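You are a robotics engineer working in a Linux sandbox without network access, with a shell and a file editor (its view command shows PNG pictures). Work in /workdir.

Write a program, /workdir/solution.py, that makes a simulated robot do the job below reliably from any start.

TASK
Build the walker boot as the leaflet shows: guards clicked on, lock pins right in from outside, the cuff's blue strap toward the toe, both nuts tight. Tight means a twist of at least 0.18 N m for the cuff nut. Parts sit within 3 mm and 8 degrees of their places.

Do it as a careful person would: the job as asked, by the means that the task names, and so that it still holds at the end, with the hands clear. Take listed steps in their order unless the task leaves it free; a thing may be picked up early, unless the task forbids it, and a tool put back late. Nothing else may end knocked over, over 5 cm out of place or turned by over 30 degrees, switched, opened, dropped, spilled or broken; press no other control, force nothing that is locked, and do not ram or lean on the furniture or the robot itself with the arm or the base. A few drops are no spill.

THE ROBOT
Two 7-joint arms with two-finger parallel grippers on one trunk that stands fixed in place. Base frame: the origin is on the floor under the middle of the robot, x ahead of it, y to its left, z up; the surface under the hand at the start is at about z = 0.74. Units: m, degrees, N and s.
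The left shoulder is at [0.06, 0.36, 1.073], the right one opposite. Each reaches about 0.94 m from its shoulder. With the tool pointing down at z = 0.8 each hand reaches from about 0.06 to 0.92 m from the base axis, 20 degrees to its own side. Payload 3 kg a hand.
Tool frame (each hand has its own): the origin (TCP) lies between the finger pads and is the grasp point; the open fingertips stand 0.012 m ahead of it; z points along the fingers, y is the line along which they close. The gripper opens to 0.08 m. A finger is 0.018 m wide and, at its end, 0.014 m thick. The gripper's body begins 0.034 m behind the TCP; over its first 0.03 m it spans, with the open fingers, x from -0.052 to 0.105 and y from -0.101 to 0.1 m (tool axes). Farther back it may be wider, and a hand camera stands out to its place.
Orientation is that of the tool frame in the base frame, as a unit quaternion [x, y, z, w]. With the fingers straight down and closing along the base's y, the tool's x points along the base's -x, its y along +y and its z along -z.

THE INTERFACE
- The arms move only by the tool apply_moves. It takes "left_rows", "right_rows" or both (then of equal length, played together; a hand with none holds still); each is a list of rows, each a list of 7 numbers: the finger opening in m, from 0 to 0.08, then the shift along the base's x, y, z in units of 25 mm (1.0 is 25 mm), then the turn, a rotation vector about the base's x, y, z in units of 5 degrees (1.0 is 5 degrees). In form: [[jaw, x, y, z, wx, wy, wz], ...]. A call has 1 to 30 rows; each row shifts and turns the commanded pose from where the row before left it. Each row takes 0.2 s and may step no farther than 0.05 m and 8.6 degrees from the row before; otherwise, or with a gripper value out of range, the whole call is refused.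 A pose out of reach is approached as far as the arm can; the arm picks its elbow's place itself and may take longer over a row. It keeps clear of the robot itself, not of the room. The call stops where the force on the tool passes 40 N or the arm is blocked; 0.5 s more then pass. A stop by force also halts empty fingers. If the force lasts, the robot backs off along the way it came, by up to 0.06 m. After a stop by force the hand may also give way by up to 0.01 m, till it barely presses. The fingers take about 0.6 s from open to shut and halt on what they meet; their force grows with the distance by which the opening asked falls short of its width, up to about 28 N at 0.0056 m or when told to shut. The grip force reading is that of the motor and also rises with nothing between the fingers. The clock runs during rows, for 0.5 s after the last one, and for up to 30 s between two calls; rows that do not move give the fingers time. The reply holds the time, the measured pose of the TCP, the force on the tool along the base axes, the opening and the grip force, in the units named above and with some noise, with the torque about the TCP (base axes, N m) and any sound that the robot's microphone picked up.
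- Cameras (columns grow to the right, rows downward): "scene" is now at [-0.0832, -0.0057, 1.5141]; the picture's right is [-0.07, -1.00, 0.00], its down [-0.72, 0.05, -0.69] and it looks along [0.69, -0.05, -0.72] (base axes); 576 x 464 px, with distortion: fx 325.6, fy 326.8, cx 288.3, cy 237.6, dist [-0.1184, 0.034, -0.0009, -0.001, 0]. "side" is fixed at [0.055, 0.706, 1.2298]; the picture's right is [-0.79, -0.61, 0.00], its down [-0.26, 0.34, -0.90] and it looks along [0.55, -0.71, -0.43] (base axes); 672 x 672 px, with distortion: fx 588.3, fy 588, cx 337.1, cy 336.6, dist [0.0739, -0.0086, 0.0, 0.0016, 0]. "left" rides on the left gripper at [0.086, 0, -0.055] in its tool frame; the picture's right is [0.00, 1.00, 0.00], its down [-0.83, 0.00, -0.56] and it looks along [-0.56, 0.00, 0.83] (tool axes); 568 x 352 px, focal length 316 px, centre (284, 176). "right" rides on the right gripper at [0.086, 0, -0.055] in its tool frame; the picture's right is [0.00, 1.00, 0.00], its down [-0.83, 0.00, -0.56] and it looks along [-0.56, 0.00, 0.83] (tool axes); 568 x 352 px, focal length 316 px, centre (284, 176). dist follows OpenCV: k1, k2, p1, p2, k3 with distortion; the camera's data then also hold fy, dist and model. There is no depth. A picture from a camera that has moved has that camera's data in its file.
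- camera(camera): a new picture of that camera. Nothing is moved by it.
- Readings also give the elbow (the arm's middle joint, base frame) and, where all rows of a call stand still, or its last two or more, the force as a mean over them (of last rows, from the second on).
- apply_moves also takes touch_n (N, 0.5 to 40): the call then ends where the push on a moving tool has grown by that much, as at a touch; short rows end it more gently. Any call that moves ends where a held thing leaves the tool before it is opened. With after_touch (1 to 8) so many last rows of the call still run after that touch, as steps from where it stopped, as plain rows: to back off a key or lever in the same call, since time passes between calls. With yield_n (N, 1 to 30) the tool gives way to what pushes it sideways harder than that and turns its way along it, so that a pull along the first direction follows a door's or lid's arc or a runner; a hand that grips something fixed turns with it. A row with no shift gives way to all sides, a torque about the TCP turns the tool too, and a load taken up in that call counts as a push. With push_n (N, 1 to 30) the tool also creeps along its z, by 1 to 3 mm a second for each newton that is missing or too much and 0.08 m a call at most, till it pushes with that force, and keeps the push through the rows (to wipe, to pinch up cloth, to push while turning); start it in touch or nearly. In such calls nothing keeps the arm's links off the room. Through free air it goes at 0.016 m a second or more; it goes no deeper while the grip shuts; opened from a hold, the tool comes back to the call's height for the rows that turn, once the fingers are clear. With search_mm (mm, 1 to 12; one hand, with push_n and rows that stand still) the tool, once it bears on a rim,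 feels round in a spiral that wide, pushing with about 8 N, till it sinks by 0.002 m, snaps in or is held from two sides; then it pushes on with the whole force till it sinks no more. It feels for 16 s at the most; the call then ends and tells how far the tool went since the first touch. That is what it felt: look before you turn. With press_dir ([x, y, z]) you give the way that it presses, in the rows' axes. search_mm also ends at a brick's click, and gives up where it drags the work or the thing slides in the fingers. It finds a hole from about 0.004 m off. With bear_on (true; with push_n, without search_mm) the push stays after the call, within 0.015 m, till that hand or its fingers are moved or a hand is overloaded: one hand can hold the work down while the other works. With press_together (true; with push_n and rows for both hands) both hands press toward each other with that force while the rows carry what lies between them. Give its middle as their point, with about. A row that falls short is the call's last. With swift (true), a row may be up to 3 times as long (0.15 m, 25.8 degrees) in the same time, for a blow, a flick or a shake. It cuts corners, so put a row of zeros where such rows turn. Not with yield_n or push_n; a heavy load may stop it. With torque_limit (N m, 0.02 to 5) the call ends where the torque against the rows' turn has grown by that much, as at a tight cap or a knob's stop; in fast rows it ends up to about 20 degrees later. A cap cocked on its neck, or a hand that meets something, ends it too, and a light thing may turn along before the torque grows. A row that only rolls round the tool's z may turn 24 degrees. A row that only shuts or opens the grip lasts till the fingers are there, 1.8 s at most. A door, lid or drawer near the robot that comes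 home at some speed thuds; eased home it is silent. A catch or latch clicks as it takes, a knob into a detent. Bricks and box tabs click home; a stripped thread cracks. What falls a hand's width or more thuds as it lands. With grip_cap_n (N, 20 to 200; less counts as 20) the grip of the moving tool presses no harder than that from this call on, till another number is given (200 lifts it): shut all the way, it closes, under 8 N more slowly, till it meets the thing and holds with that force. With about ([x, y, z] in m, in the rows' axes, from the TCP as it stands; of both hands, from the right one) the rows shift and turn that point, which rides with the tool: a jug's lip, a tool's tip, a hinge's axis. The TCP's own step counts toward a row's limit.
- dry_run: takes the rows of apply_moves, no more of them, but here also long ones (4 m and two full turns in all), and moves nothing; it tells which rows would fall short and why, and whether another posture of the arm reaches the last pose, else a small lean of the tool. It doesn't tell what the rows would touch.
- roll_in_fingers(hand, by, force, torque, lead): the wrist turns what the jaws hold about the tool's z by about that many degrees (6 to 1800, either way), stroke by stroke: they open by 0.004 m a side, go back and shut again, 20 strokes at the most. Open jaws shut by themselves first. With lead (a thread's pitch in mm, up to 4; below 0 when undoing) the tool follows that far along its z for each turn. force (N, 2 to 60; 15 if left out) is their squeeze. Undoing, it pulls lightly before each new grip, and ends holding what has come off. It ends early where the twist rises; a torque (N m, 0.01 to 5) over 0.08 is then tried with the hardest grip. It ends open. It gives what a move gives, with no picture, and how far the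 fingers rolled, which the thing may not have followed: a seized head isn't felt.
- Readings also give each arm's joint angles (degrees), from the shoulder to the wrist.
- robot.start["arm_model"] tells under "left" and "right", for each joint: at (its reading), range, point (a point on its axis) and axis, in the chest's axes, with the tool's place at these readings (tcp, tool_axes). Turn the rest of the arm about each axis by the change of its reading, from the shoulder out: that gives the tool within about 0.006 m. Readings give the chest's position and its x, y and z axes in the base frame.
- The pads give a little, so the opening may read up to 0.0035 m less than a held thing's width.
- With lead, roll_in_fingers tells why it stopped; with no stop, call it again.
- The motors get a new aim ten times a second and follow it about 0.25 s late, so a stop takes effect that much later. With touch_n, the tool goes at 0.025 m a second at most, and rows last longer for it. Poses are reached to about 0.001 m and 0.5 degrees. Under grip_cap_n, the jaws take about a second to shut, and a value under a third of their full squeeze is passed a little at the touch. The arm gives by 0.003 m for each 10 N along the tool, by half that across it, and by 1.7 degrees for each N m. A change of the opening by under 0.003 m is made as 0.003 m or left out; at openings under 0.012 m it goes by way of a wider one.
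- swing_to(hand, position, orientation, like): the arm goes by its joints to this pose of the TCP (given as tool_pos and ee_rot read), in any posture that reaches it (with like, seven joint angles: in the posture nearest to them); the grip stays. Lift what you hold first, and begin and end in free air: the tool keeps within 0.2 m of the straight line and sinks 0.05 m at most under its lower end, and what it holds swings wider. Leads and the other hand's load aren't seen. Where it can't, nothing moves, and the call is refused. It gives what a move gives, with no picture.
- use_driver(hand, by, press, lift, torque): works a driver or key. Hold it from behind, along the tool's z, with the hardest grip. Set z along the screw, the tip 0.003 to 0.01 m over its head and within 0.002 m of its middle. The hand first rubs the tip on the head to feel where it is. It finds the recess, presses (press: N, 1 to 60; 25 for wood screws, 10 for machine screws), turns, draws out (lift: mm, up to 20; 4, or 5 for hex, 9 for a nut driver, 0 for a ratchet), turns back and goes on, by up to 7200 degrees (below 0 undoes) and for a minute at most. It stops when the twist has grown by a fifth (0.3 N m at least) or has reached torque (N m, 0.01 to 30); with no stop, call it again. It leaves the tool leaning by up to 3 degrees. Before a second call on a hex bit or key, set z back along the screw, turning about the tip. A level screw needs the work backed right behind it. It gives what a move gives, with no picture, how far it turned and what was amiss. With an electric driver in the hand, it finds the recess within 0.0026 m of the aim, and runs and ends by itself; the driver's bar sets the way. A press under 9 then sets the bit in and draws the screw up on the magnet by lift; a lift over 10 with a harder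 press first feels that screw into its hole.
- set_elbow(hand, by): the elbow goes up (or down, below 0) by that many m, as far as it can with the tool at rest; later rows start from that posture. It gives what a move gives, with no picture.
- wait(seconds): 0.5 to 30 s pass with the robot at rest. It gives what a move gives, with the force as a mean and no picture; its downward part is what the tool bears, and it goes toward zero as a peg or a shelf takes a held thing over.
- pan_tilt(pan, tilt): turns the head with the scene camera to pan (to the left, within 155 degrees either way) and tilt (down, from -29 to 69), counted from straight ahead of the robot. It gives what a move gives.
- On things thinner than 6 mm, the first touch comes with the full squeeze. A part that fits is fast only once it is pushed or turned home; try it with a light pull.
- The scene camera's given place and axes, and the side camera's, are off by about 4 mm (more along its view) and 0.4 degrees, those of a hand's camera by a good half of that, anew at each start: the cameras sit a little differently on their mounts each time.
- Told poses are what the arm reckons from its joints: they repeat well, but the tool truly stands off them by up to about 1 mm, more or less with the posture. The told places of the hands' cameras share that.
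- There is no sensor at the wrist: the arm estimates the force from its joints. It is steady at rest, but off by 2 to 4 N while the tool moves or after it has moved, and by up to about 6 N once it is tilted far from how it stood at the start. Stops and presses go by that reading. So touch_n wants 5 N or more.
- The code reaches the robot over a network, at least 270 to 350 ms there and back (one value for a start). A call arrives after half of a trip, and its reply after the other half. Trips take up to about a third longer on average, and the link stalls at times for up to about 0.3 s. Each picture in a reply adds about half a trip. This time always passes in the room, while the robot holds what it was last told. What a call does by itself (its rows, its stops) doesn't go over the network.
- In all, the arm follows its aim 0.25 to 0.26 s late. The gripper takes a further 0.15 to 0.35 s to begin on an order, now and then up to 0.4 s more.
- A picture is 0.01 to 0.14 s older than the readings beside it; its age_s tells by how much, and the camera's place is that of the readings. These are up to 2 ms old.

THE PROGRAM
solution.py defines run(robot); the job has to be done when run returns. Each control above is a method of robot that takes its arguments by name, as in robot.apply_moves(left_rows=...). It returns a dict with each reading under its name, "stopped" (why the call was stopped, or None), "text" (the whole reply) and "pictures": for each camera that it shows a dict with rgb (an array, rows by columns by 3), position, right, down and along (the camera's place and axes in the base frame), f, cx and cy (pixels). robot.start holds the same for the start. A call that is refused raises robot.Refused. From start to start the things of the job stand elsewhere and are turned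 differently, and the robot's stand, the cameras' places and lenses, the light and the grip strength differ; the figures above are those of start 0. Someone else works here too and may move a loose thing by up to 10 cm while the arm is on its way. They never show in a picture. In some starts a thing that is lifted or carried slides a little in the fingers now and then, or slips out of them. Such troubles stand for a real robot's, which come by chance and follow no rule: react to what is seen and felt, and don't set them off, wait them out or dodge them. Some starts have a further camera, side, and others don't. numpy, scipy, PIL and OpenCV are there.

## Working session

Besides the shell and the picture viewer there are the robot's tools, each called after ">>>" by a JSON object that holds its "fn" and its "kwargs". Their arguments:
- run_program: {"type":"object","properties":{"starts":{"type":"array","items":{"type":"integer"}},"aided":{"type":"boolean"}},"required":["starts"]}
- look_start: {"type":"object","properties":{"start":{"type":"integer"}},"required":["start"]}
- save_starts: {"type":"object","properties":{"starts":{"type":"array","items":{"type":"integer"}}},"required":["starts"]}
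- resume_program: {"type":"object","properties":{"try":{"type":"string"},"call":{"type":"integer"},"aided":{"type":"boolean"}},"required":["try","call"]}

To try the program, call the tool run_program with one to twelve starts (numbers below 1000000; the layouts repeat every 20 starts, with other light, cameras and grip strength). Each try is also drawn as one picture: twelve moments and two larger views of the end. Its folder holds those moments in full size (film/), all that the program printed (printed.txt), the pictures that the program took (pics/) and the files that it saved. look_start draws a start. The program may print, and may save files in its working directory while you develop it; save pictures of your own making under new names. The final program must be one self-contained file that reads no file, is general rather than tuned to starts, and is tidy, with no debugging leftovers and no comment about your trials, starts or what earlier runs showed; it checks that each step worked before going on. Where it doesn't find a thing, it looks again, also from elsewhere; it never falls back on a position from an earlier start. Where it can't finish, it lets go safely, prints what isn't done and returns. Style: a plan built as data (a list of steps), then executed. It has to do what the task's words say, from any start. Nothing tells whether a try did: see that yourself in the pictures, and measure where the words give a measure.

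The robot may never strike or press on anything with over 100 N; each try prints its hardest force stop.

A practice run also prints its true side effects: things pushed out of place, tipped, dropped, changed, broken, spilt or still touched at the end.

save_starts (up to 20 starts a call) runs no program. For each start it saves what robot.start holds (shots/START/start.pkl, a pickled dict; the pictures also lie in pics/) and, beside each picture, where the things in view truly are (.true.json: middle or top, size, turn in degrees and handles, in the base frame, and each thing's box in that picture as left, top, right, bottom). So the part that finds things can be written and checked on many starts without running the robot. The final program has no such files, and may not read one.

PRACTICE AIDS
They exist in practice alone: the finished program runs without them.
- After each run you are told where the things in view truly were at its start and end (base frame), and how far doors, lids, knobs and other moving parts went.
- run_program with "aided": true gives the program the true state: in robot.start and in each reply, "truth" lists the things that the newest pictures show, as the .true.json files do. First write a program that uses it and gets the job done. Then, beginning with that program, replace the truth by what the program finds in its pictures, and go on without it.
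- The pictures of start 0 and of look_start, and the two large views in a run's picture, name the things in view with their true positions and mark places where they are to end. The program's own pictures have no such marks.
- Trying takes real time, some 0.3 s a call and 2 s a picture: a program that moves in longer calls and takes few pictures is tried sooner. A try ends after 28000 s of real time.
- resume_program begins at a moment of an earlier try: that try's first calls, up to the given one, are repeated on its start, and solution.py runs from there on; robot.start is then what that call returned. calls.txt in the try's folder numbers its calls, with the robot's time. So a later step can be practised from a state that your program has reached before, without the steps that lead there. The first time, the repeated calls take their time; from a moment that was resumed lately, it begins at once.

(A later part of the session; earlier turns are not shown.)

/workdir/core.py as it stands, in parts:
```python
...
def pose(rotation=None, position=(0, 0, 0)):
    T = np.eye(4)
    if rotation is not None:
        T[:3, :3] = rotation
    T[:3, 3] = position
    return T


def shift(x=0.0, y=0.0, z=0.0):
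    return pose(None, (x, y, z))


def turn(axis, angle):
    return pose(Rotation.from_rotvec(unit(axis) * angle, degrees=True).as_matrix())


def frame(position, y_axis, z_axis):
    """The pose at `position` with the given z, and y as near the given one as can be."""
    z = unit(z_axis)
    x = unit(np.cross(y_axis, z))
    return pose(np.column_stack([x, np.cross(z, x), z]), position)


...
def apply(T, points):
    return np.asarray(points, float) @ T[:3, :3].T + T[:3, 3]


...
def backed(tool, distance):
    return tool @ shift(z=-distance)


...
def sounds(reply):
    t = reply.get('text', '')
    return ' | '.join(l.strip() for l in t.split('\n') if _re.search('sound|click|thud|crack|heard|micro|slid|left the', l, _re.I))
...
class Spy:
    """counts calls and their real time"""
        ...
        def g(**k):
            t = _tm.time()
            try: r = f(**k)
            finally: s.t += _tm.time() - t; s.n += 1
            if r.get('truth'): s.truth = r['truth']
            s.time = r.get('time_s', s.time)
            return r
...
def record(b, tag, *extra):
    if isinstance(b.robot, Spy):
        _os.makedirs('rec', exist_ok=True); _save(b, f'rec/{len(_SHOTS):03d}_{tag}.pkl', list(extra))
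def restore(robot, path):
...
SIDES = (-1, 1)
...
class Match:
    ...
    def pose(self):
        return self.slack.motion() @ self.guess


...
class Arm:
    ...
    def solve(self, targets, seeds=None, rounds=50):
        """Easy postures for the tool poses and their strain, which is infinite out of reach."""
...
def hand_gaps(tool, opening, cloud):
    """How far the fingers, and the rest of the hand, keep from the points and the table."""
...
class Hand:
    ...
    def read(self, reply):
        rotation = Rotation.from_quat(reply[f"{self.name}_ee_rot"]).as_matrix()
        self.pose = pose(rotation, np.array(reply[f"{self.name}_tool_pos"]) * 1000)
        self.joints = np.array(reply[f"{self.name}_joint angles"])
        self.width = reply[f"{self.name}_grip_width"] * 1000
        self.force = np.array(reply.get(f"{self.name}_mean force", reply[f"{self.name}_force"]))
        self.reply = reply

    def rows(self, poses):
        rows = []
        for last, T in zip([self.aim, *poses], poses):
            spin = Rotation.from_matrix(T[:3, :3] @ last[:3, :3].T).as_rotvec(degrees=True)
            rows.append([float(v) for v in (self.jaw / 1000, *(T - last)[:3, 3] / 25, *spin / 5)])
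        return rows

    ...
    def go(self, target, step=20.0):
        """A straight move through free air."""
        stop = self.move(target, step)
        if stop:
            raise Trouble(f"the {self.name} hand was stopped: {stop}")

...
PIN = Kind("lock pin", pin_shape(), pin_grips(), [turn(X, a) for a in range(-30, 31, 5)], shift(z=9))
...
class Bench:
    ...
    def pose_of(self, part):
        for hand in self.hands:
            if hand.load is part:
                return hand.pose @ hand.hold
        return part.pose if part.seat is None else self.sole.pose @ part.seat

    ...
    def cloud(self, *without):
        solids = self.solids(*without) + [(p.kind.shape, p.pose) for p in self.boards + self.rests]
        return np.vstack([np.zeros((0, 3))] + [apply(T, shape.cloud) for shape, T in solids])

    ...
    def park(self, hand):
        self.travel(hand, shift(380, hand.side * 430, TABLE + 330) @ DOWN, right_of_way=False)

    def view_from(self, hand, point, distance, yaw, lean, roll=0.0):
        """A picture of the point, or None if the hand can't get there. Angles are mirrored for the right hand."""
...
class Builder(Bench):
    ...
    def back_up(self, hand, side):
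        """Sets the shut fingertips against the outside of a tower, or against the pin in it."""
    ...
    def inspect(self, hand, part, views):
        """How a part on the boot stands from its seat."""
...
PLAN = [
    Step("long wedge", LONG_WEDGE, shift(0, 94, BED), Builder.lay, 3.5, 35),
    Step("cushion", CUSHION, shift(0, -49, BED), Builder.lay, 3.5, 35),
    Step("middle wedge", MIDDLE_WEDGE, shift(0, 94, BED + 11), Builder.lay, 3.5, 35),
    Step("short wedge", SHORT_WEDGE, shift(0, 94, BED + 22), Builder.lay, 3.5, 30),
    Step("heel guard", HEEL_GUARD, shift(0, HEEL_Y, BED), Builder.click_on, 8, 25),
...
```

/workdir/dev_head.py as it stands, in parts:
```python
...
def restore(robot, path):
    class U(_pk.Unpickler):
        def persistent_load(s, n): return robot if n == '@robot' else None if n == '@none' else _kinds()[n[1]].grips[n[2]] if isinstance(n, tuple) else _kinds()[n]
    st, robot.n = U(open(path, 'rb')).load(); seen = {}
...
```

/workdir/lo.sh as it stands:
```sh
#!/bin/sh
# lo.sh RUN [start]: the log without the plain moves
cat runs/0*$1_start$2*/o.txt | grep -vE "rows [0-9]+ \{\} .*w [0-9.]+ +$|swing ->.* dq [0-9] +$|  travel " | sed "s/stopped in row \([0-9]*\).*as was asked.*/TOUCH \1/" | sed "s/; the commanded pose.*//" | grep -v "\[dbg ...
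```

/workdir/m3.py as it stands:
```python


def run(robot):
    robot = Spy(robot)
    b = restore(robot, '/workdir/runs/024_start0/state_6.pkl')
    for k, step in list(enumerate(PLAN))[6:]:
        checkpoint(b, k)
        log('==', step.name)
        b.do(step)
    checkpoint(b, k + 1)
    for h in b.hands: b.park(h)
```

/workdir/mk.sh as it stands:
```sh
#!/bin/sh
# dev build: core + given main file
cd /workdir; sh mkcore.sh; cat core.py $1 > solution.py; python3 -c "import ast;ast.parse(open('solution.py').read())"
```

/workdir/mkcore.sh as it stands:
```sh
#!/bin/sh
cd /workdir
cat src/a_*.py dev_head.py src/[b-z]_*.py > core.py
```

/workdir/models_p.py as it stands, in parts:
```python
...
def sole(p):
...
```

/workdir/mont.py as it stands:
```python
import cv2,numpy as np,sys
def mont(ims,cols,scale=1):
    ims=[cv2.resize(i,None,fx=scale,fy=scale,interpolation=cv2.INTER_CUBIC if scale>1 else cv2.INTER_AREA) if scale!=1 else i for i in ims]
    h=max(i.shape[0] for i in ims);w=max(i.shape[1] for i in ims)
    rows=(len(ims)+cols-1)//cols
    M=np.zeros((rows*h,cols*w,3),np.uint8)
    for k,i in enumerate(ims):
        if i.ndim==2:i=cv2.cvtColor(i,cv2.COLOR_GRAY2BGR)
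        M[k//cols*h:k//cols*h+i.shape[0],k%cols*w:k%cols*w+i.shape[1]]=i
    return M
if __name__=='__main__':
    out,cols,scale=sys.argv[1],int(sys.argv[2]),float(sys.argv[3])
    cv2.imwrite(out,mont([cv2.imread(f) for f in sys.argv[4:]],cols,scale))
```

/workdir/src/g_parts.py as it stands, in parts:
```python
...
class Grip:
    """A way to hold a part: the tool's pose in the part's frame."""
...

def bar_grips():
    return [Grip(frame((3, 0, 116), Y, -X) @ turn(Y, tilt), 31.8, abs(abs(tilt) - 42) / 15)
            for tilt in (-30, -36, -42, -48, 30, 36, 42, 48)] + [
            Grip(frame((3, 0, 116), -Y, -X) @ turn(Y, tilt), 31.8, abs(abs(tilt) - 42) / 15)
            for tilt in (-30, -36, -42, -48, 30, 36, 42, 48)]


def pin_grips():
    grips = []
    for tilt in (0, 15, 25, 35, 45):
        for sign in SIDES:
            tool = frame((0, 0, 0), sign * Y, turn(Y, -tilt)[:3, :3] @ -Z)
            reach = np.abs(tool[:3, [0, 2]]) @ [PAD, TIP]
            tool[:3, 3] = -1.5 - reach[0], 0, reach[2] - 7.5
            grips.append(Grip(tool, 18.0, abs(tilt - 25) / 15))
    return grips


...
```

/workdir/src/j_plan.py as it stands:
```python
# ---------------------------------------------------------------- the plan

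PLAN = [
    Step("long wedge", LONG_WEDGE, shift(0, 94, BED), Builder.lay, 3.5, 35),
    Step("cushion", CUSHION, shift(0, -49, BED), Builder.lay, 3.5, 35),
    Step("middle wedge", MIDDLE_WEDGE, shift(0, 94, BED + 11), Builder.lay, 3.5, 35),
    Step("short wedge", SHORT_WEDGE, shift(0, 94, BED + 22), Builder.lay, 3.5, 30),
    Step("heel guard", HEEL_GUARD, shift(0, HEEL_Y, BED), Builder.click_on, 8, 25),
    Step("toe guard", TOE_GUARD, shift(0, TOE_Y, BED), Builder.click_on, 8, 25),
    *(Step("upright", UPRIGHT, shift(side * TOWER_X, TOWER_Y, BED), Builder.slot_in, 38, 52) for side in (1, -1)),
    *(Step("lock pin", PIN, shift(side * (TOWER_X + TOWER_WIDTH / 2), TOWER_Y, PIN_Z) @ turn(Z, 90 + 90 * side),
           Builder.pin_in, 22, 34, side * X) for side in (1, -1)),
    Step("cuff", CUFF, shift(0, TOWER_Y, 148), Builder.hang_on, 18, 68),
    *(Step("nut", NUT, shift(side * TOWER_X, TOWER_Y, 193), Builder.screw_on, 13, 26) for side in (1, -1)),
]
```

```bash
cd /workdir; cat > t7.py <<'E'
import sys
exec(open('core.py').read())
log = print
class R: pass
b = restore(R(), sys.argv[1]); step = PLAN[int(sys.argv[2])]
parts=[p for p in b.parts if p.kind is step.kind and p.seat is None]
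goal=b.sole.pose@step.seat
for part in parts:
  for gi,grip in enumerate(step.kind.grips):
    pick=part.pose@grip.pose
    gaps=[(p.kind.name, np.round(np.min([hand_gaps(backed(pick,d),grip.width+grip.spare,apply(b.pose_of(p),p.kind.shape.cloud)) for d in (0,15,40,100)],0))) for p in b.parts+b.boards+b.rests if p is not part]
    print(gi,[round(h.arm.solve([pick])[1][0],1) for h in b.hands], [[round(h.arm.solve([goal@t@grip.pose])[1][0],1) for t in step.kind.twins[:2]] for h in b.hands], [(n,*g) for n,g in gaps if g[0]<0 or g[1]<8],
       [np.round(hand_gaps(goal@t@grip.pose,grip.width+2,b.cloud(part))) for t in step.kind.twins[:2]])
E
python3 t7.py runs/025_start0/state_7.pkl 7 | sed 's/np.float64//g; s/array//g' | cut -c1-220
```

```text
0 [(2.2), (0.9)] [[(inf), (1.0)], [(0.8), (inf)]] [('cuff', (22.0), (3.0)), ('lock pin', (50.0), (0.0)), ('board', (2.0), (1.0))] [([50.,  0.]), ([46., 50.])]
1 [(2.5), (1.0)] [[(inf), (0.9)], [(0.7), (inf)]] [('sole', (50.0), (-4.0)), ('leaflet', (50.0), (-4.0)), ('long wedge', (50.0), (-4.0)), ('middle wedge', (50.0), (-4.0)), ('cushion', (50.0), (-4.0)), ('heel guard', (50.
2 [(2.6), (1.2)] [[(inf), (0.8)], [(0.6), (inf)]] [('sole', (50.0), (-16.0)), ('leaflet', (50.0), (-16.0)), ('long wedge', (50.0), (-16.0)), ('middle wedge', (50.0), (-16.0)), ('cushion', (50.0), (-16.0)), ('heel guard',
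3 [(2.3), (1.4)] [[(inf), (0.7)], [(0.6), (0.8)]] [('sole', (50.0), (-27.0)), ('leaflet', (50.0), (-27.0)), ('long wedge', (50.0), (-27.0)), ('middle wedge', (50.0), (-27.0)), ('cushion', (50.0), (-27.0)), ('heel guard',
4 [(0.5), (inf)] [[(inf), (1.8)], [(2.1), (inf)]] [] [([ 37., -44.]), ([ 50., -44.])]
5 [(0.5), (inf)] [[(inf), (2.0)], [(2.6), (inf)]] [('cuff', (12.0), (5.0))] [([ 34., -66.]), ([ 48., -66.])]
6 [(0.5), (inf)] [[(inf), (2.1)], [(3.2), (inf)]] [('cuff', (12.0), (1.0))] [([ 32., -87.]), ([ 42., -87.])]
7 [(0.5), (inf)] [[(inf), (2.3)], [(4.0), (inf)]] [('cuff', (11.0), (0.0))] [([  31., -105.]), ([  35., -104.])]
8 [(0.5), (inf)] [[(inf), (1.9)], [(2.1), (inf)]] [('board', (1.0), (5.0)), ("upright's rest", (1.0), (4.0))] [([ 37., -44.]), ([ 50., -44.])]
9 [(0.5), (inf)] [[(inf), (2.0)], [(2.6), (inf)]] [('sole', (50.0), (0.0)), ('leaflet', (50.0), (0.0)), ('long wedge', (50.0), (0.0)), ('middle wedge', (50.0), (0.0)), ('cushion', (50.0), (0.0)), ('heel guard', (50.0), (
10 [(0.6), (inf)] [[(inf), (2.1)], [(3.2), (inf)]] [('sole', (50.0), (-12.0)), ('leaflet', (50.0), (-12.0)), ('long wedge', (50.0), (-12.0)), ('middle wedge', (50.0), (-12.0)), ('cushion', (50.0), (-12.0)), ('heel guard'
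11 [(0.6), (inf)] [[(inf), (2.4)], [(4.0), (inf)]] [('sole', (50.0), (-24.0)), ('leaflet', (50.0), (-24.0)), ('long wedge', (50.0), (-24.0)), ('middle wedge', (50.0), (-24.0)), ('cushion', (50.0), (-24.0)), ('heel guard'
12 [(0.4), (2.3)] [[(inf), (1.0)], [(0.7), (inf)]] [('cuff', (22.0), (3.0))] [([50.,  0.]), ([46., 50.])]
13 [(0.4), (1.5)] [[(inf), (0.9)], [(0.7), (inf)]] [('cuff', (22.0), (2.0))] [([46.,  0.]), ([45., 50.])]
14 [(0.5), (1.3)] [[(inf), (0.8)], [(0.6), (3.8)]] [('cuff', (22.0), (1.0))] [([45.,  0.]), ([45., 50.])]
15 [(0.5), (1.5)] [[(inf), (0.6)], [(0.5), (3.5)]] [('cuff', (22.0), (1.0)), ('board', (2.0), (6.0))] [([45.,  0.]), ([45., 50.])]
```

```bash
cd /workdir; python3 - <<'E'
p='src/g_parts.py'; s=open(p).read()
i=s.index("def bar_grips"); j=s.index("def pin_grips")
s=s[:i]+'''def bar_grips():
    """Grips across an upright that lies with its x up; they lean toward the stud, and so point down once it stands."""
    return [Grip(frame((3, 0, 116), sign * Y, turn(Y, -tilt)[:3, :3] @ -X), 31.8, abs(tilt - 40) / 20)
            for tilt in (0, 10, 20, 30, 40, 50) for sign in SIDES]


'''+s[j:]
open(p,'w').write(s)
E
sed -i 's/024_start0.state_6/025_start0\/state_7/; s/\[6:\]/[7:]/' m3.py; sh mk.sh m3.py; python3 t7.py runs/025_start0/state_7.pkl 7 | sed 's/np.float64//g; s/array//g' | cut -c1-180
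```

```text
Traceback (most recent call last):
  File "/workdir/t7.py", line 5, in <module>
    b = restore(R(), sys.argv[1]); step = PLAN[int(sys.argv[2])]
  File "<string>", line 174, in restore
  File "<string>", line 173, in persistent_load
IndexError: list index out of range
```

```bash
cd /workdir; sed -i 's/_kinds()\[n\[1\]\].grips\[n\[2\]\] if/_kinds()[n[1]].grips[min(n[2], len(_kinds()[n[1]].grips) - 1)] if/' dev_head.py; sh mk.sh m3.py; python3 t7.py runs/025_start0/state_7.pkl 7 | sed 's/np.float64//g; s/array//g' | cut -c1-180
```

```text
0 [(0.2), (inf)] [[(inf), (1.4)], [(1.2), (inf)]] [] [([50.,  0.]), ([50., 31.])]
1 [(0.4), (inf)] [[(inf), (1.4)], [(1.2), (inf)]] [] [([50.,  0.]), ([50., 43.])]
2 [(0.3), (3.5)] [[(inf), (1.3)], [(1.0), (inf)]] [] [([50.,  0.]), ([50., 41.])]
3 [(0.8), (0.9)] [[(inf), (1.3)], [(1.0), (inf)]] [] [([50.,  0.]), ([50., 50.])]
4 [(0.4), (3.4)] [[(inf), (1.2)], [(0.9), (inf)]] [('cuff', (22.0), (5.0))] [([50.,  0.]), ([50., 50.])]
5 [(1.5), (0.8)] [[(inf), (1.1)], [(0.9), (inf)]] [('cuff', (22.0), (5.0))] [([50.,  0.]), ([50., 50.])]
6 [(0.4), (2.3)] [[(inf), (1.0)], [(0.7), (inf)]] [('cuff', (22.0), (3.0))] [([50.,  0.]), ([46., 50.])]
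7 [(2.2), (0.9)] [[(inf), (1.0)], [(0.8), (inf)]] [('cuff', (22.0), (3.0)), ('lock pin', (50.0), (0.0)), ('board', (2.0), (1.0))] [([50.,  0.]), ([46., 50.])]
8 [(0.5), (1.2)] [[(inf), (0.8)], [(0.6), (inf)]] [('cuff', (22.0), (1.0))] [([46.,  0.]), ([45., 50.])]
9 [(2.7), (1.1)] [[(inf), (0.8)], [(0.7), (inf)]] [('sole', (50.0), (-12.0)), ('leaflet', (50.0), (-12.0)), ('long wedge', (50.0), (-12.0)), ('middle wedge', (50.0), (-12.0)), ('cu
10 [(0.5), (1.5)] [[(inf), (0.6)], [(0.5), (3.4)]] [('cuff', (22.0), (1.0)), ('board', (3.0), (4.0))] [([44.,  0.]), ([45., 50.])]
11 [(2.3), (1.5)] [[(inf), (0.7)], [(0.6), (0.8)]] [('sole', (50.0), (-31.0)), ('leaflet', (50.0), (-31.0)), ('long wedge', (50.0), (-31.0)), ('middle wedge', (50.0), (-31.0)), ('c
```

>>> {"fn": "resume_program", "kwargs": {"try": "025_start0", "call": 278}}

```text
start 0: the program crashed; ended at 551 s after 28 calls; force stops 0; side effects: none; picture: runs/026_start0/film.png
truly, at the start (base frame, m): boot sole middle [0.627, -0.055, 0.773], turned -75.0 degrees; long heel wedge middle [0.518, -0.408, 0.755], turned -106.0 degrees; middle heel wedge middle [0.529, -0.51, 0.755], turned 53.0 degrees; short heel wedge middle [0.548, -0.313, 0.753], turned -88.0 degrees; forefoot cushion middle [0.68, -0.307, 0.753], turned -88.0 degrees; calf cuff middle [0.675, 0.314, 0.77], turned -96.0 degrees; boot upright middle [0.498, 0.316, 0.764], turned -33.0 degrees; lock pin middle [0.484, 0.176, 0.757], turned -96.0 degrees; boot upright middle [0.566, 0.309, 0.764], turned -33.0 degrees; lock pin middle [0.552, 0.17, 0.757], turned -96.0 degrees; toe guard middle [0.722, -0.446, 0.761], turned -88.0 degrees; heel guard middle [0.645, -0.448, 0.768], turned -88.0 degrees; cuff nut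 middle [0.636, 0.191, 0.757], turned 174.0 degrees; cuff nut middle [0.69, 0.185, 0.757], turned 174.0 degrees; boot left board middle [0.598, 0.27, 0.75], turned -96.0 degrees; boot right board middle [0.618, -0.401, 0.744], turned -88.0 degrees
truly, at the end (base frame, m): boot sole middle [0.629, -0.055, 0.773], turned -75.0 degrees; long heel wedge middle [0.705, -0.035, 0.775], turned -75.0 degrees; middle heel wedge middle [0.712, -0.033, 0.786], turned -75.0 degrees; short heel wedge middle [0.715, -0.033, 0.795], turned -75.0 degrees; forefoot cushion middle [0.581, -0.068, 0.773], turned -75.0 degrees; calf cuff middle [0.675, 0.314, 0.77], turned -96.0 degrees; boot upright middle [0.718, -0.089, 0.857], turned -75.0 degrees; lock pin middle [0.484, 0.176, 0.757], turned -96.0 degrees; boot upright middle [0.69, 0.019, 0.857], turned -75.0 degrees; lock pin middle [0.552, 0.17, 0.757], turned -96.0 degrees; toe guard middle [0.515, -0.085, 0.781], turned -75.0 degrees; heel guard middle [0.749, -0.023, 0.788], turned -75.0 degrees; cuff nut middle [0.636, 0.191, 0.757], turned 174.0 degrees; cuff nut middle [0.69, 0.185, 0.757], turned 174.0 degrees; boot left board middle [0.598, 0.27, 0.75], turned -96.0 degrees; boot leaflet middle [0.958, -0.042, 0.873], turned -95.0 degrees
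Traceback (most recent call last):
  File "solution.py", line 1566, in run
    b.do(step)
    ~~~~^^^^^^
  File "solution.py", line 1301, in do
    hand, seat = self.fetch(step)
                 ~~~~~~~~~~^^^^^^
  File "solution.py", line 1316, in fetch
    self.pick(choice)
    ~~~~~~~~~^^^^^^^^
  File "solution.py", line 1474, in pick
    hand, part, grip = choice.hand, choice.part, choice.grip
                       ^^^^^^^^^^^
AttributeError: 'NoneType' object has no attribute 'hand'
```

```bash
cd /workdir; sh lo.sh 26
```

```text
## checkpoint 7 call 278 sim 0 real 90 in calls 0
== upright
  choose upright: left grip 4 twin [  0.   0. 180.] cost 3.78 of 24 q [ 15.  29.  -4. 130. -45.  28. -42.] [  12.   39.    8.  103.  102.   50. -141.]
  confirm upright [0.95] (575.4,397.4,766.6) yaw -125.8 tilt 91.0 moved [2.1 2.3]
  confirm upright [0.95, 0.95] (575.3,397.6,766.3) yaw -98.9 tilt 90.7 moved [0.4 0.6]
   left rows 5 {'touch_n': 12} -> [563.2 282.  767.9] off [-0.7 -0.1  0.1] F [-0.1  0.4  3. ] w 43.8  
  measure boot [0.0, 0.87] [0.03 0.34 0.01] held [0.94, 0.81] [ 0.45 -0.36 -0.13  0.07 -1.02 -0.28] n 1
   left rows 7 {'touch_n': 20} -> [689.   22.  918.7] off [-0.4 -0.6 -0.8] F [ 2.3 -4.4 -1.9] w 31.7  
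   short [ 0.35 -0.54 33.7 ]
   left rows 11 {'touch_n': 20} -> [689.1  22.9 889. ] off [-0.3  0.3  0. ] F [ 0.8 -6.2 -1. ] w 31.7  
   short [-0.29 -0.48  4.01]
   left rows 8 {'touch_n': 12} -> [689.8  22.3 884.9] off [ 0.4 -0.3  4.9] F [-0.7 -3.8  8.3] w 31.7  
   short [ 0.07 -0.5  -0.1 ]
  inspect upright off [ 0.79 -0.41 -0.19 -0.1  -0.39  0.3 ] share 0.84 sole 0.85 [ 0.28 -0.29  0.01 -0.01 -0.01  0.08]
## checkpoint 8 call 306 sim 550 real 182 in calls 89
== lock pin
```

```bash
cd /workdir; sed -i 's/step.kind.twins\[:2\]/(step.kind.twins[:2] if len(step.kind.twins)<3 else step.kind.twins[6:7])/g' t7.py; python3 t7.py runs/026_start0/state_8.pkl 8 | sed 's/np.float64//g; s/array//g' | cut -c1-180; python3 mont.py v/a.png 2 0.6 runs/026_start0/dbg/00[1-4].jpg
```

```text
0 [(0.6), (0.6)] [[(inf)], [(0.5)]] [('board', (-1.0), (44.0))] [([1., 0.])]
1 [(0.3), (2.8)] [[(inf)], [(0.4)]] [('board', (-1.0), (44.0))] [([1., 0.])]
2 [(0.5), (0.8)] [[(inf)], [(0.5)]] [] [([1., 0.])]
3 [(0.4), (3.3)] [[(inf)], [(0.4)]] [] [([1., 0.])]
4 [(0.6), (inf)] [[(inf)], [(0.5)]] [] [([1., 0.])]
5 [(0.5), (inf)] [[(inf)], [(0.5)]] [] [([1., 0.])]
6 [(0.6), (inf)] [[(inf)], [(0.6)]] [('cuff', (50.0), (4.0))] [([1., 0.])]
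7 [(0.6), (inf)] [[(inf)], [(0.5)]] [('sole', (50.0), (-2.0)), ('leaflet', (50.0), (-2.0)), ('long wedge', (50.0), (-2.0)), ('middle wedge', (50.0), (-2.0)), ('cushion', (50.0), (-
8 [(0.7), (inf)] [[(inf)], [(0.7)]] [('cuff', (44.0), (0.0)), ("upright's rest", (37.0), (0.0))] [([1., 0.])]
9 [(0.7), (inf)] [[(inf)], [(0.7)]] [('sole', (50.0), (-22.0)), ('leaflet', (50.0), (-22.0)), ('long wedge', (50.0), (-22.0)), ('middle wedge', (50.0), (-22.0)), ('cushion', (50.0)
```

View /workdir/v/a.png

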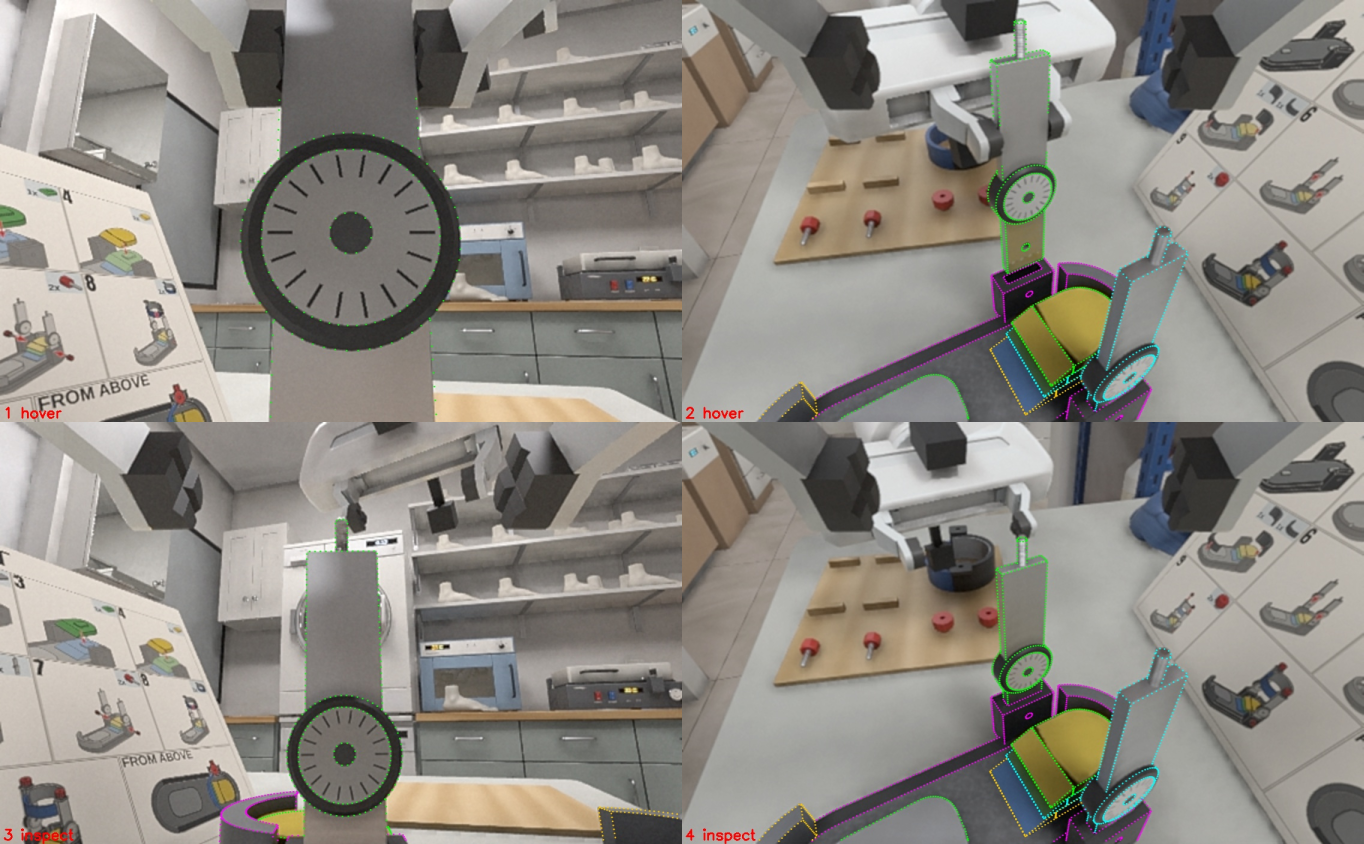

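```bash
cd /workdir; cat > t8.py <<'E'
import sys
exec(open('core.py').read())
log = print
class R: pass
b = restore(R(), sys.argv[1])
for si in (8,9):
  step = PLAN[si]; goal=b.sole.pose@step.seat; cloud=b.cloud()
  for gi,grip in enumerate(step.kind.grips):
    h=b.right if si==8 else b.left
    tools=[goal@turn(X,a)@grip.pose for a in range(-60,61,15)]
    print(gi, 'cam in' if grip.pose[0,0]>0 else 'cam out', [int(hand_gaps(t,20,cloud)[1]) for t in tools], h.arm.solve(tools)[1].round(1))
E
python3 t8.py runs/026_start0/state_8.pkl
```

```text
0 cam in [-19, 0, 0, 0, 0, 0, 0, 0, -19] [inf 2.1 0.7 0.6 0.5 0.7 inf inf inf]
1 cam out [-19, 0, 0, 0, 0, 0, 0, 0, -19] [inf 2.1 0.6 0.4 0.4 0.5 inf inf inf]
2 cam in [-22, 1, 2, 0, 0, 0, 2, 0, -22] [inf 2.6 0.9 0.5 0.5 0.6 inf inf inf]
3 cam out [-22, 1, 0, 0, 0, 0, 0, 0, -22] [inf 2.5 0.8 0.5 0.4 0.5 inf inf inf]
4 cam in [-24, -2, 10, 0, 0, 0, 10, -2, -24] [2.  1.5 0.9 0.6 0.5 0.6 inf inf inf]
5 cam out [-24, -2, 1, 0, 0, 0, 1, -2, -24] [6.6 2.3 1.  0.6 0.5 0.6 inf inf inf]
6 cam in [-27, -6, 13, 0, 0, 0, 6, -6, -27] [1.6 1.3 0.9 0.6 0.6 0.7 inf inf inf]
7 cam out [-27, -6, 8, 4, 3, 4, 6, -6, -27] [4.2 2.5 0.9 0.6 0.5 0.6 inf inf inf]
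8 cam in [-31, -11, 12, 0, 0, 0, 3, -11, -31] [1.4 1.1 0.9 0.7 0.7 0.8 inf inf inf]
9 cam out [-31, -11, 9, 10, 13, 10, 3, -11, -31] [5.1 2.1 0.9 0.7 0.7 0.7 inf inf inf]
0 cam in [-19, 0, 0, 0, 0, 0, 0, 0, -19] [inf inf inf 2.9 3.  1.6 0.8 1.1 1.4]
1 cam out [-19, 0, 0, 0, 0, 0, 0, 0, -19] [inf inf 0.7 0.5 0.4 0.4 0.7 1.1 1.4]
2 cam in [-21, 1, 2, 0, 0, 0, 2, 1, -22] [inf inf 2.2 1.6 1.3 1.1 1.  1.7 1.9]
3 cam out [-21, 1, 0, 0, 0, 0, 0, 1, -22] [inf inf 0.6 0.4 0.4 0.4 0.8 1.7 1.9]
4 cam in [-24, -2, 10, 0, 0, 0, 10, -2, -24] [inf 2.9 1.5 0.9 0.7 0.7 1.7 2.8 3.8]
5 cam out [-24, -2, 1, 0, 0, 0, 1, -2, -24] [inf 0.8 0.6 0.5 0.5 0.6 1.4 2.8 3.9]
6 cam in [-27, -6, 13, 0, 0, 0, 13, -6, -27] [inf 2.  1.  0.7 0.8 1.1 2.9 5.8 inf]
7 cam out [-27, -6, 8, 4, 3, 4, 8, -6, -27] [1.1 0.8 0.6 0.6 0.7 1.1 2.4 5.8 inf]
8 cam in [-31, -11, 12, 0, 0, 0, 12, -11, -31] [3.1 1.4 0.8 0.8 0.9 1.3 1.8 3.7 inf]
9 cam out [-31, -11, 3, 3, 5, 2, 2, -11, -31] [1.  0.8 0.7 0.7 0.9 1.3 2.  5.1 inf]
```

```bash
cd /workdir; sed -i 's/34, side \* X) for side in (1, -1))/34, side * X) for side in (-1, 1))/' src/j_plan.py; sed -i 's/025_start0.state_7/026_start0\/state_8/; s/\[7:\]/[8:]/' m3.py; sh mk.sh m3.py
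```

```text
(no output)
```

>>> {"fn": "resume_program", "kwargs": {"try": "026_start0", "call": 306}}

```text
start 0: the program crashed; ended at 642 s after 47 calls; force stops 0; side effects: none; picture: runs/027_start0/film.png
truly, at the start (base frame, m): boot sole middle [0.627, -0.055, 0.773], turned -75.0 degrees; long heel wedge middle [0.518, -0.408, 0.755], turned -106.0 degrees; middle heel wedge middle [0.529, -0.51, 0.755], turned 53.0 degrees; short heel wedge middle [0.548, -0.313, 0.753], turned -88.0 degrees; forefoot cushion middle [0.68, -0.307, 0.753], turned -88.0 degrees; calf cuff middle [0.675, 0.314, 0.77], turned -96.0 degrees; boot upright middle [0.498, 0.316, 0.764], turned -33.0 degrees; lock pin middle [0.484, 0.176, 0.757], turned -96.0 degrees; boot upright middle [0.566, 0.309, 0.764], turned -33.0 degrees; lock pin middle [0.552, 0.17, 0.757], turned -96.0 degrees; toe guard middle [0.722, -0.446, 0.761], turned -88.0 degrees; heel guard middle [0.645, -0.448, 0.768], turned -88.0 degrees; cuff nut middle [0.636, 0.191, 0.757], turned 174.0 degrees; cuff nut middle [0.69, 0.185, 0.757], turned 174.0 degrees; boot left board middle [0.598, 0.27, 0.75], turned -96.0 degrees; boot right board middle [0.618, -0.401, 0.744], turned -88.0 degrees
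truly, at the end (base frame, m): boot sole middle [0.629, -0.057, 0.773], turned -75.0 degrees; long heel wedge middle [0.705, -0.037, 0.775], turned -74.0 degrees; middle heel wedge middle [0.712, -0.035, 0.786], turned -75.0 degrees; short heel wedge middle [0.715, -0.034, 0.795], turned -75.0 degrees; forefoot cushion middle [0.581, -0.07, 0.773], turned -75.0 degrees; calf cuff middle [0.675, 0.314, 0.77], turned -96.0 degrees; boot upright middle [0.719, -0.09, 0.857], turned -75.0 degrees; lock pin middle [0.484, 0.176, 0.757], turned -96.0 degrees; boot upright middle [0.689, 0.017, 0.857], turned -75.0 degrees; lock pin middle [0.687, 0.025, 0.79], turned -75.0 degrees; toe guard middle [0.516, -0.088, 0.781], turned -75.0 degrees; heel guard middle [0.749, -0.024, 0.788], turned -75.0 degrees; cuff nut middle [0.636, 0.191, 0.757], turned 174.0 degrees; cuff nut middle [0.69, 0.185, 0.757], turned 174.0 degrees; boot leaflet middle [0.958, -0.042, 0.873], turned -95.0 degrees; boot left board middle [0.598, 0.27, 0.75], turned -96.0 degrees
Traceback (most recent call last):
  File "solution.py", line 1566, in run
    b.do(step)
    ~~~~^^^^^^
  File "solution.py", line 1301, in do
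    hand, seat = self.fetch(step)
                 ~~~~~~~~~~^^^^^^
  File "solution.py", line 1315, in fetch
    choice = self.choose(parts, self.sole.pose @ step.seat, self.sole.pose[:3, :3] @ step.way * step.hover)
  File "solution.py", line 1439, in choose
    kind = parts[0].kind
           ~~~~~^^^
IndexError: list index out of range
```

```bash
cd /workdir; sh lo.sh 27
```

```text
## checkpoint 8 call 306 sim 0 real 89 in calls 0
== lock pin
  choose lock pin: left grip 4 twin [-30.   0.   0.] cost 3.01 of 167 q [  9.  31.   8. 128.  57.  24.  50.] [ 28.  56. -14.  76.  52.  70. 102.]
  confirm lock pin [0.53] (553.8,173.3,754.6) yaw -98.4 tilt 1.6 moved [0.9 5.7]
  confirm lock pin [0.48, 0.46] (553.7,173.3,756.0) yaw -98.5 tilt 2.0 moved [1.4 1. ]
   left rows 5 {'touch_n': 12} -> [555.8 187.2 763.5] off [ 0.  -0.5 -0.2] F [ 2.1 -0.5  1.3] w 30.0  
  measure boot [0.74, 0.82] [ 0.68 -0.46 -0.14] held [0.53, 0.39] [ 2.21 -0.4  -2.81  0.34 -1.94 -0.58] n 15
  back [ inf  inf  inf  inf 1.65  inf] [np.float64(112.0), np.float64(83.0), np.float64(128.0), np.float64(99.0), np.float64(142.0), np.float64(116.0)]
  measure boot [0.74] [-2.24  1.82 -2.15] held [0.69] [-0.22 -0.2  -0.03  0.1  -2.4  -0.22] n 1
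   left rows 9 {'touch_n': 20} -> [683.1  65.4 794. ] off [0.2 3.7 0.1] F [-1.   7.8 -0.7] w 16.6  
   short [-19.54   1.02   0.07]
   short [-18.82   1.1    0.02]
   short [-15.46  -0.94  -0.24]
  d 12 [-12.54  -0.69  -0.94] [ 1.3  2.2 -5.2] 
  d 8 [-8.92 -0.54 -1.05] [ 2.7  3.7 -5. ] 
  d 5 [-5.73 -0.05 -0.72] [ 2.9  3.8 -5.3] 
  d 3 [-4.24 -0.27 -0.52] [ 3.1  3.3 -4.7] 
  d 1 [-2.95  0.07 -0.45] [ 2.1  6.2 -3.8] 
  d -1 [-2.07  0.78 -0.57] [ 2.3  8.3 -4. ] 
  d -3 [-1.24  1.31 -0.57] [ 0.6 10.2 -1.8] 
  d -5 [-0.19  1.91 -0.49] [ 0.8 12.4 -1.9] 
  d -7 [ 1.37  2.07 -0.34] [ 0.4 14.5 -3.1] 
  d -9 [ 2.58  2.42 -0.14] [-0.6 16.3 -1.9] 
  d -11 [3.68 2.83 0.02] [ 0.  16.2 -0.8] 
  d -13 [8.37 2.16 0.53] [ 2.2 12.6 -0.5] 
  d -15 [8.39 2.25 0.51] [-1.7 16.7  0.6] 
  inspect lock pin off [ 0.18 -2.54 -2.03 -0.02 -1.14  1.9 ] share 0.74 sole 0.35 [ 0.21  0.12  0.01  0.    0.   -1.02]
## checkpoint 9 call 353 sim 641 real 309 in calls 215
== lock pin
```

```bash
cd /workdir; ls runs/027_start0/dbg runs/027_start0/rec; python3 mont.py v/a.png 2 0.65 runs/027_start0/dbg/00[0-4].jpg; grep -A9 " back " runs/027_start0/o.txt | cut -c1-150
```

```text
runs/027_start0/dbg:
000.jpg
001.jpg
002.jpg
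003.jpg
004.jpg

runs/027_start0/rec:
001_hover.pkl
003_backed.pkl
  back [ inf  inf  inf  inf 1.65  inf] [np.float64(112.0), np.float64(83.0), np.float64(128.0), np.float64(99.0), np.float64(142.0), np.float64(116.0)
  travel right h 250 rows 21 to [ 731. -133.  793.]
   right rows 21 {} -> [ 731.  -132.7  990.1] off [0.2 0.5 0.1] F [ 1.3  1.1 -4.1] w 0.0  
   right swing -> [ 730.8 -133.2  990.1] q [   4.   37.    6.   83.   44.   72. -114.] dq 0  
   right rows 8 {} -> [ 730.6 -133.2  792.9] off [-0.2 -0.   0.3] F [ 1.3  2.9 -3.5] w 0.0  
   right rows 6 {} -> [ 726.2 -113.9  792.4] off [ 0.5 -0.1 -0.2] F [ 1.  -0.3 -3.5] w 0.0  
     trial 0 0 [-0.23 -0.2  -0.03  0.1  -2.41 -0.22] [0.68]
  measure boot [0.74] [-2.24  1.82 -2.15] held [0.69] [-0.22 -0.2  -0.03  0.1  -2.4  -0.22] n 1
   [dbg 3 backed]
   left rows 1 {} -> [681.   72.  793.9] off [0.2 0.5 0. ] F [ 1.2 -0.6 -1.6] w 16.6  
```

View /workdir/v/a.png

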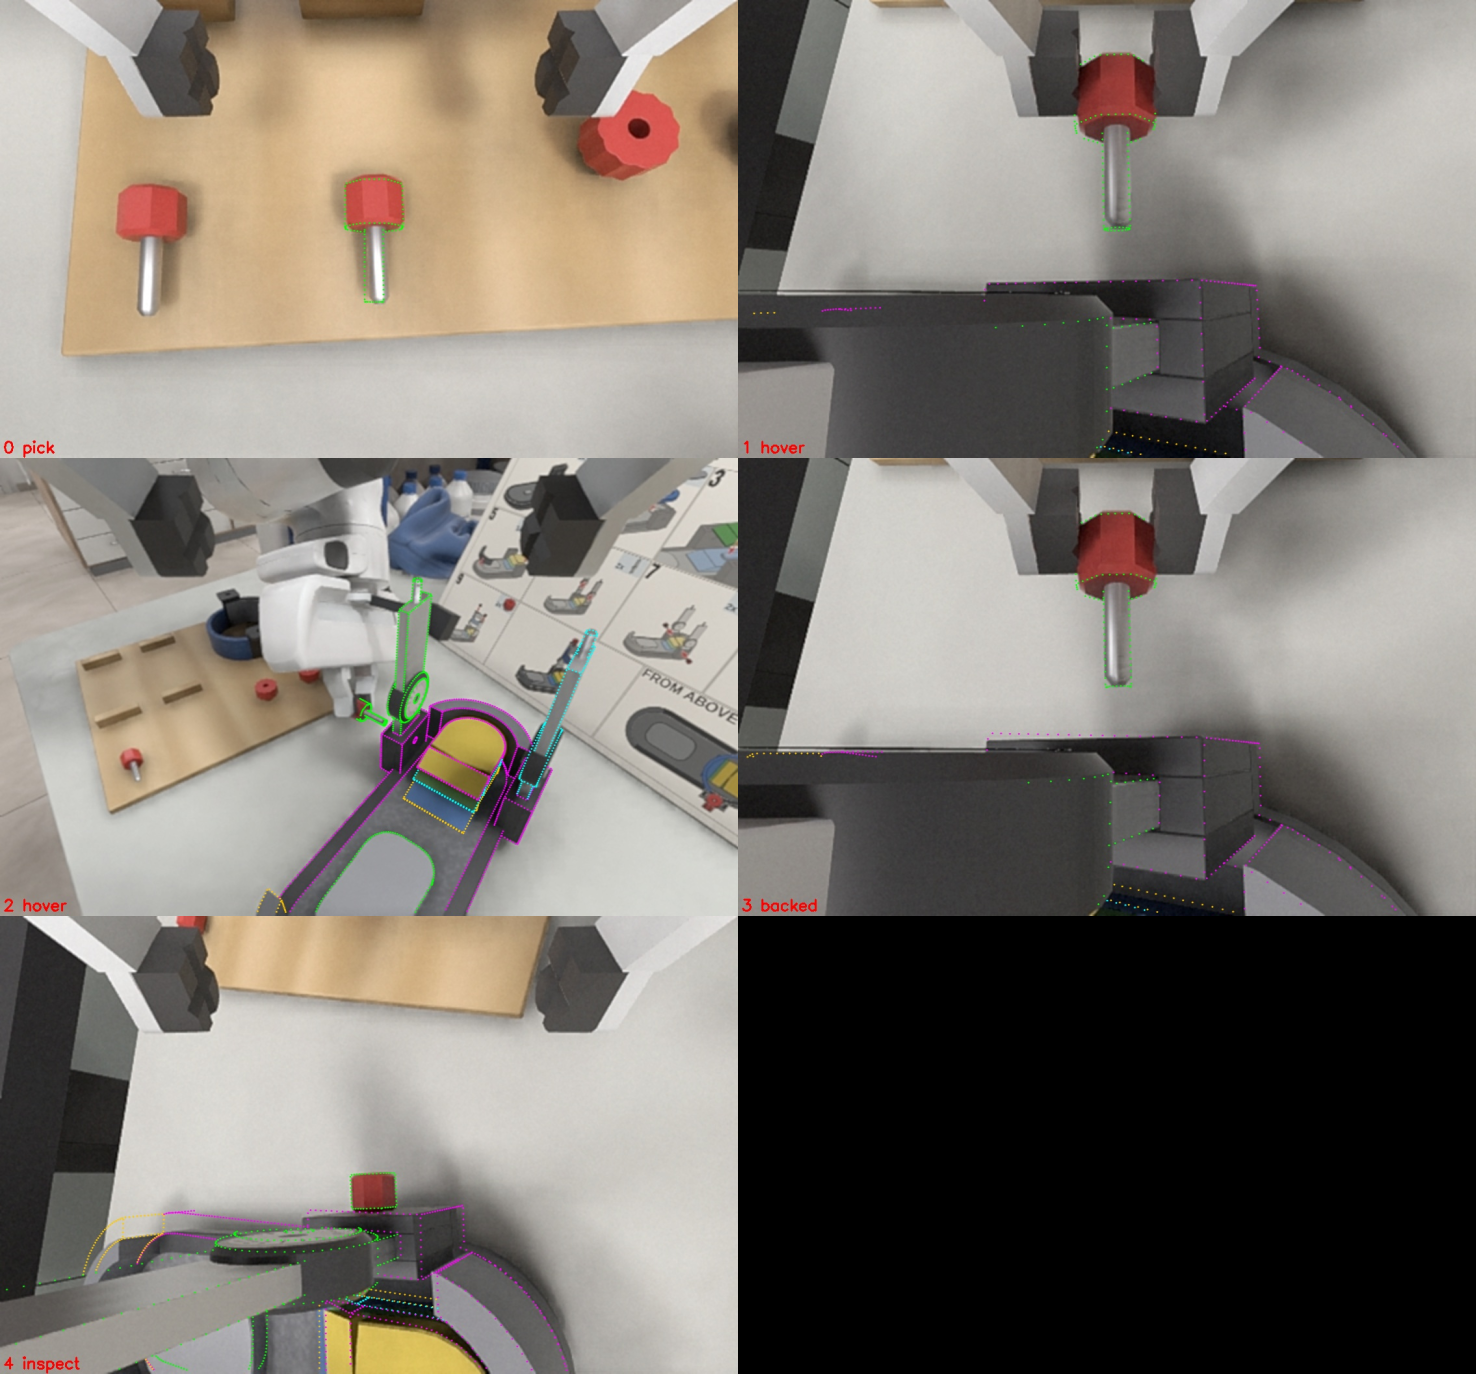

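```bash
cd /workdir; cat > m4.py <<'E'


def run(robot):
    robot = Spy(robot)
    b = restore(robot, '/workdir/runs/027_start0/state_9.pkl')
    L, R = b.hands
    b.park(R)
    L.go(backed(L.aim, 30))
    b.park(L)
    views = [b.view_from(L, apply(b.sole.pose, (-60, 78, 50)), *s) for s in ((260, 0, 0), (260, -40, -10), (260, -90, -25), (200, -90, -40))]
    views = [v for v in views if v]
    pin = [p for p in b.parts if p.kind is PIN][0]
    b.inspect(L, pin, views); b.inspect(L, pin, views)
    record(b, 'pin', views)
    oR = b.back_up(R, 1); oL = b.back_up(L, -1)
    for k in range(12):
        for h, o in ((L, oL), (R, oR)): h.next = shift(*-1.2 * o) @ h.aim
        r = robot.apply_moves(left_rows=L.rows([L.next]), right_rows=R.rows([R.next]))
        for h in b.hands: h.read(r); h.aim = h.next
        log(k, [(h.force, (h.pose - h.aim)[:3, 3]) for h in b.hands], sounds(r), r['stopped'])
        if abs(L.force[1]) > 30: break
    L.go(shift(*oL * 15) @ L.aim, 3); R.go(shift(*oR * 15) @ R.aim, 3)
    L.go(shift(*oL * 15) @ L.aim); R.go(shift(*oR * 15) @ R.aim)
    L.jaw = R.jaw = 80
    b.park(R)
    views = [b.view_from(L, apply(b.sole.pose, (-60, 78, 50)), *s) for s in ((260, 0, 0), (260, -40, -10), (260, -90, -25), (200, -90, -40))]
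    views = [v for v in views if v]
    b.inspect(L, pin, views); b.inspect(L, pin, views)
    record(b, 'pin', views)
E
sh mk.sh m4.py
```

```text
(no output)
```

>>> {"fn": "resume_program", "kwargs": {"try": "027_start0", "call": 353}}

```text
start 0: the program ran to its end; ended at 738 s after 49 calls; force stops 0; side effects: none; picture: runs/028_start0/film.png
truly, at the start (base frame, m): boot sole middle [0.627, -0.055, 0.773], turned -75.0 degrees; long heel wedge middle [0.518, -0.408, 0.755], turned -106.0 degrees; middle heel wedge middle [0.529, -0.51, 0.755], turned 53.0 degrees; short heel wedge middle [0.548, -0.313, 0.753], turned -88.0 degrees; forefoot cushion middle [0.68, -0.307, 0.753], turned -88.0 degrees; calf cuff middle [0.675, 0.314, 0.77], turned -96.0 degrees; boot upright middle [0.498, 0.316, 0.764], turned -33.0 degrees; lock pin middle [0.484, 0.176, 0.757], turned -96.0 degrees; boot upright middle [0.566, 0.309, 0.764], turned -33.0 degrees; lock pin middle [0.552, 0.17, 0.757], turned -96.0 degrees; toe guard middle [0.722, -0.446, 0.761], turned -88.0 degrees; heel guard middle [0.645, -0.448, 0.768], turned -88.0 degrees; cuff nut middle [0.636, 0.191, 0.757], turned 174.0 degrees; cuff nut middle [0.69, 0.185, 0.757], turned 174.0 degrees; boot left board middle [0.598, 0.27, 0.75], turned -96.0 degrees; boot right board middle [0.618, -0.401, 0.744], turned -88.0 degrees
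truly, at the end (base frame, m): boot sole middle [0.628, -0.051, 0.773], turned -72.0 degrees; long heel wedge middle [0.702, -0.027, 0.775], turned -71.0 degrees; middle heel wedge middle [0.71, -0.024, 0.786], turned -72.0 degrees; short heel wedge middle [0.712, -0.024, 0.795], turned -72.0 degrees; forefoot cushion middle [0.581, -0.066, 0.773], turned -72.0 degrees; calf cuff middle [0.675, 0.314, 0.77], turned -96.0 degrees; boot upright middle [0.718, -0.08, 0.857], turned -72.0 degrees; lock pin middle [0.484, 0.176, 0.757], turned -96.0 degrees; boot upright middle [0.683, 0.027, 0.857], turned -72.0 degrees; lock pin middle [0.632, 0.044, 0.749], turned -93.0 degrees; toe guard middle [0.516, -0.088, 0.781], turned -72.0 degrees; heel guard middle [0.745, -0.012, 0.788], turned -72.0 degrees; cuff nut middle [0.636, 0.191, 0.757], turned 174.0 degrees; cuff nut middle [0.69, 0.185, 0.757], turned 174.0 degrees; boot left board middle [0.598, 0.27, 0.75], turned -96.0 degrees; boot leaflet middle [0.958, -0.042, 0.873], turned -95.0 degrees
```

```bash
cd /workdir; sh lo.sh 28 | sed 's/array//g; s/np.float64//g'; ls runs/028_start0/dbg
```

```text
  inspect lock pin off [ 1.44  5.64 -0.58 -0.06  0.76 -5.17] share 0.17 sole 0.82 [ 2.44 -4.04 -0.   -0.   -0.02  4.46]
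  inspect lock pin off [-0.07  4.3  -0.43 -0.15 -0.83 -1.81] share 0.12 sole 0.82 [ 0.03 -0.03 -0.   -0.   -0.02 -0.  ]
  back [ inf  inf  inf  inf 1.65  inf] [(189.0), (161.0), (205.0), (177.0), (219.0), (193.0)]
  back [ inf  inf  inf 1.44  inf  inf] [(118.0), (146.0), (134.0), (161.0), (151.0), (175.0)]
0 [(([ 1.5, -1.4, -0.8]), ([-0.37, -0.05,  0.11])), (([ 1.4, -0.8, -4. ]), ([ 0.67, -0.42, -0.48]))]  None
1 [(([ 0.7, -1.4, -0.6]), ([ 0.1 ,  0.3 , -0.29])), (([ 2.7, -3.5, -4.8]), ([ 1.1 , -1.37, -0.18]))]  None
2 [(([ 0.7, -1.4, -0.1]), ([-0.13, -0.14,  0.01])), (([ 3. , -5.2, -5.3]), ([ 1.33, -2.22, -0.18]))]  None
3 [(([ 0.8, -1.2,  0.1]), ([-0.36,  0.01, -0.29])), (([ 3.8, -5.1, -5.3]), ([ 1.27, -3.38,  0.02]))]  None
4 [(([ 0.2, -1.2, -0.5]), ([ 0.31,  0.37, -0.19])), (([ 5.2, -4.4, -6. ]), ([ 1.6 , -2.43,  0.52]))]  None
5 [(([ 0.3, -0.5, -0.6]), ([-0.13,  0.02, -0.39])), (([ 4.8, -5. , -4.8]), ([ 1.93, -3.48,  0.52]))]  None
6 [(([ 0.7, -0.4, -0.9]), ([-0.36, -0.03, -0.09])), (([ 3.4, -5.9, -2.6]), ([ 2.36, -3.44,  0.52]))]  None
7 [(([ 0.1, -0.2,  0.2]), ([ 0.11,  0.33, -0.19])), (([ 2.1, -6.6, -1.9]), ([ 2.39, -3.79,  0.62]))]  None
8 [(([-0.3,  1.6, -0.3]), ([-0.42,  1.48, -0.49])), (([ 3.7, -8.3, -2.5]), ([ 2.62, -4.84,  0.62]))]  None
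9 [(([-1.2,  4.8, -0.5]), ([-0.75,  2.73, -0.69])), (([  2.7, -10.2,  -2.1]), ([ 2.95, -5.9 ,  0.62]))]  None
10 [(([-2.7,  6.8, -1.1]), ([ 0.02,  3.89, -0.09])), (([  1.7, -12. ,  -1.9]), ([ 3.28, -7.05,  0.62]))]  None
11 [(([-3. ,  7.6, -1. ]), ([-0.31,  5.04, -0.49])), (([  3.5, -13.1,  -2.3]), ([ 3.61, -8.1 ,  0.72]))]  None
  inspect lock pin off [13.46  5.14 -2.34 -0.03  0.12 -2.58] share 0.13 sole 0.82 [-2.74  8.28  0.01 -0.   -0.01  2.45]
  inspect lock pin off [ 3.39  5.8  -1.97  0.09 -1.88 -1.26] share 0.16 sole 0.82 [-0.01 -0.    0.01 -0.   -0.01 -0.  ]
000.jpg
001.jpg
002.jpg
003.jpg
004.jpg
005.jpg
006.jpg
007.jpg
008.jpg
009.jpg
010.jpg
011.jpg
```

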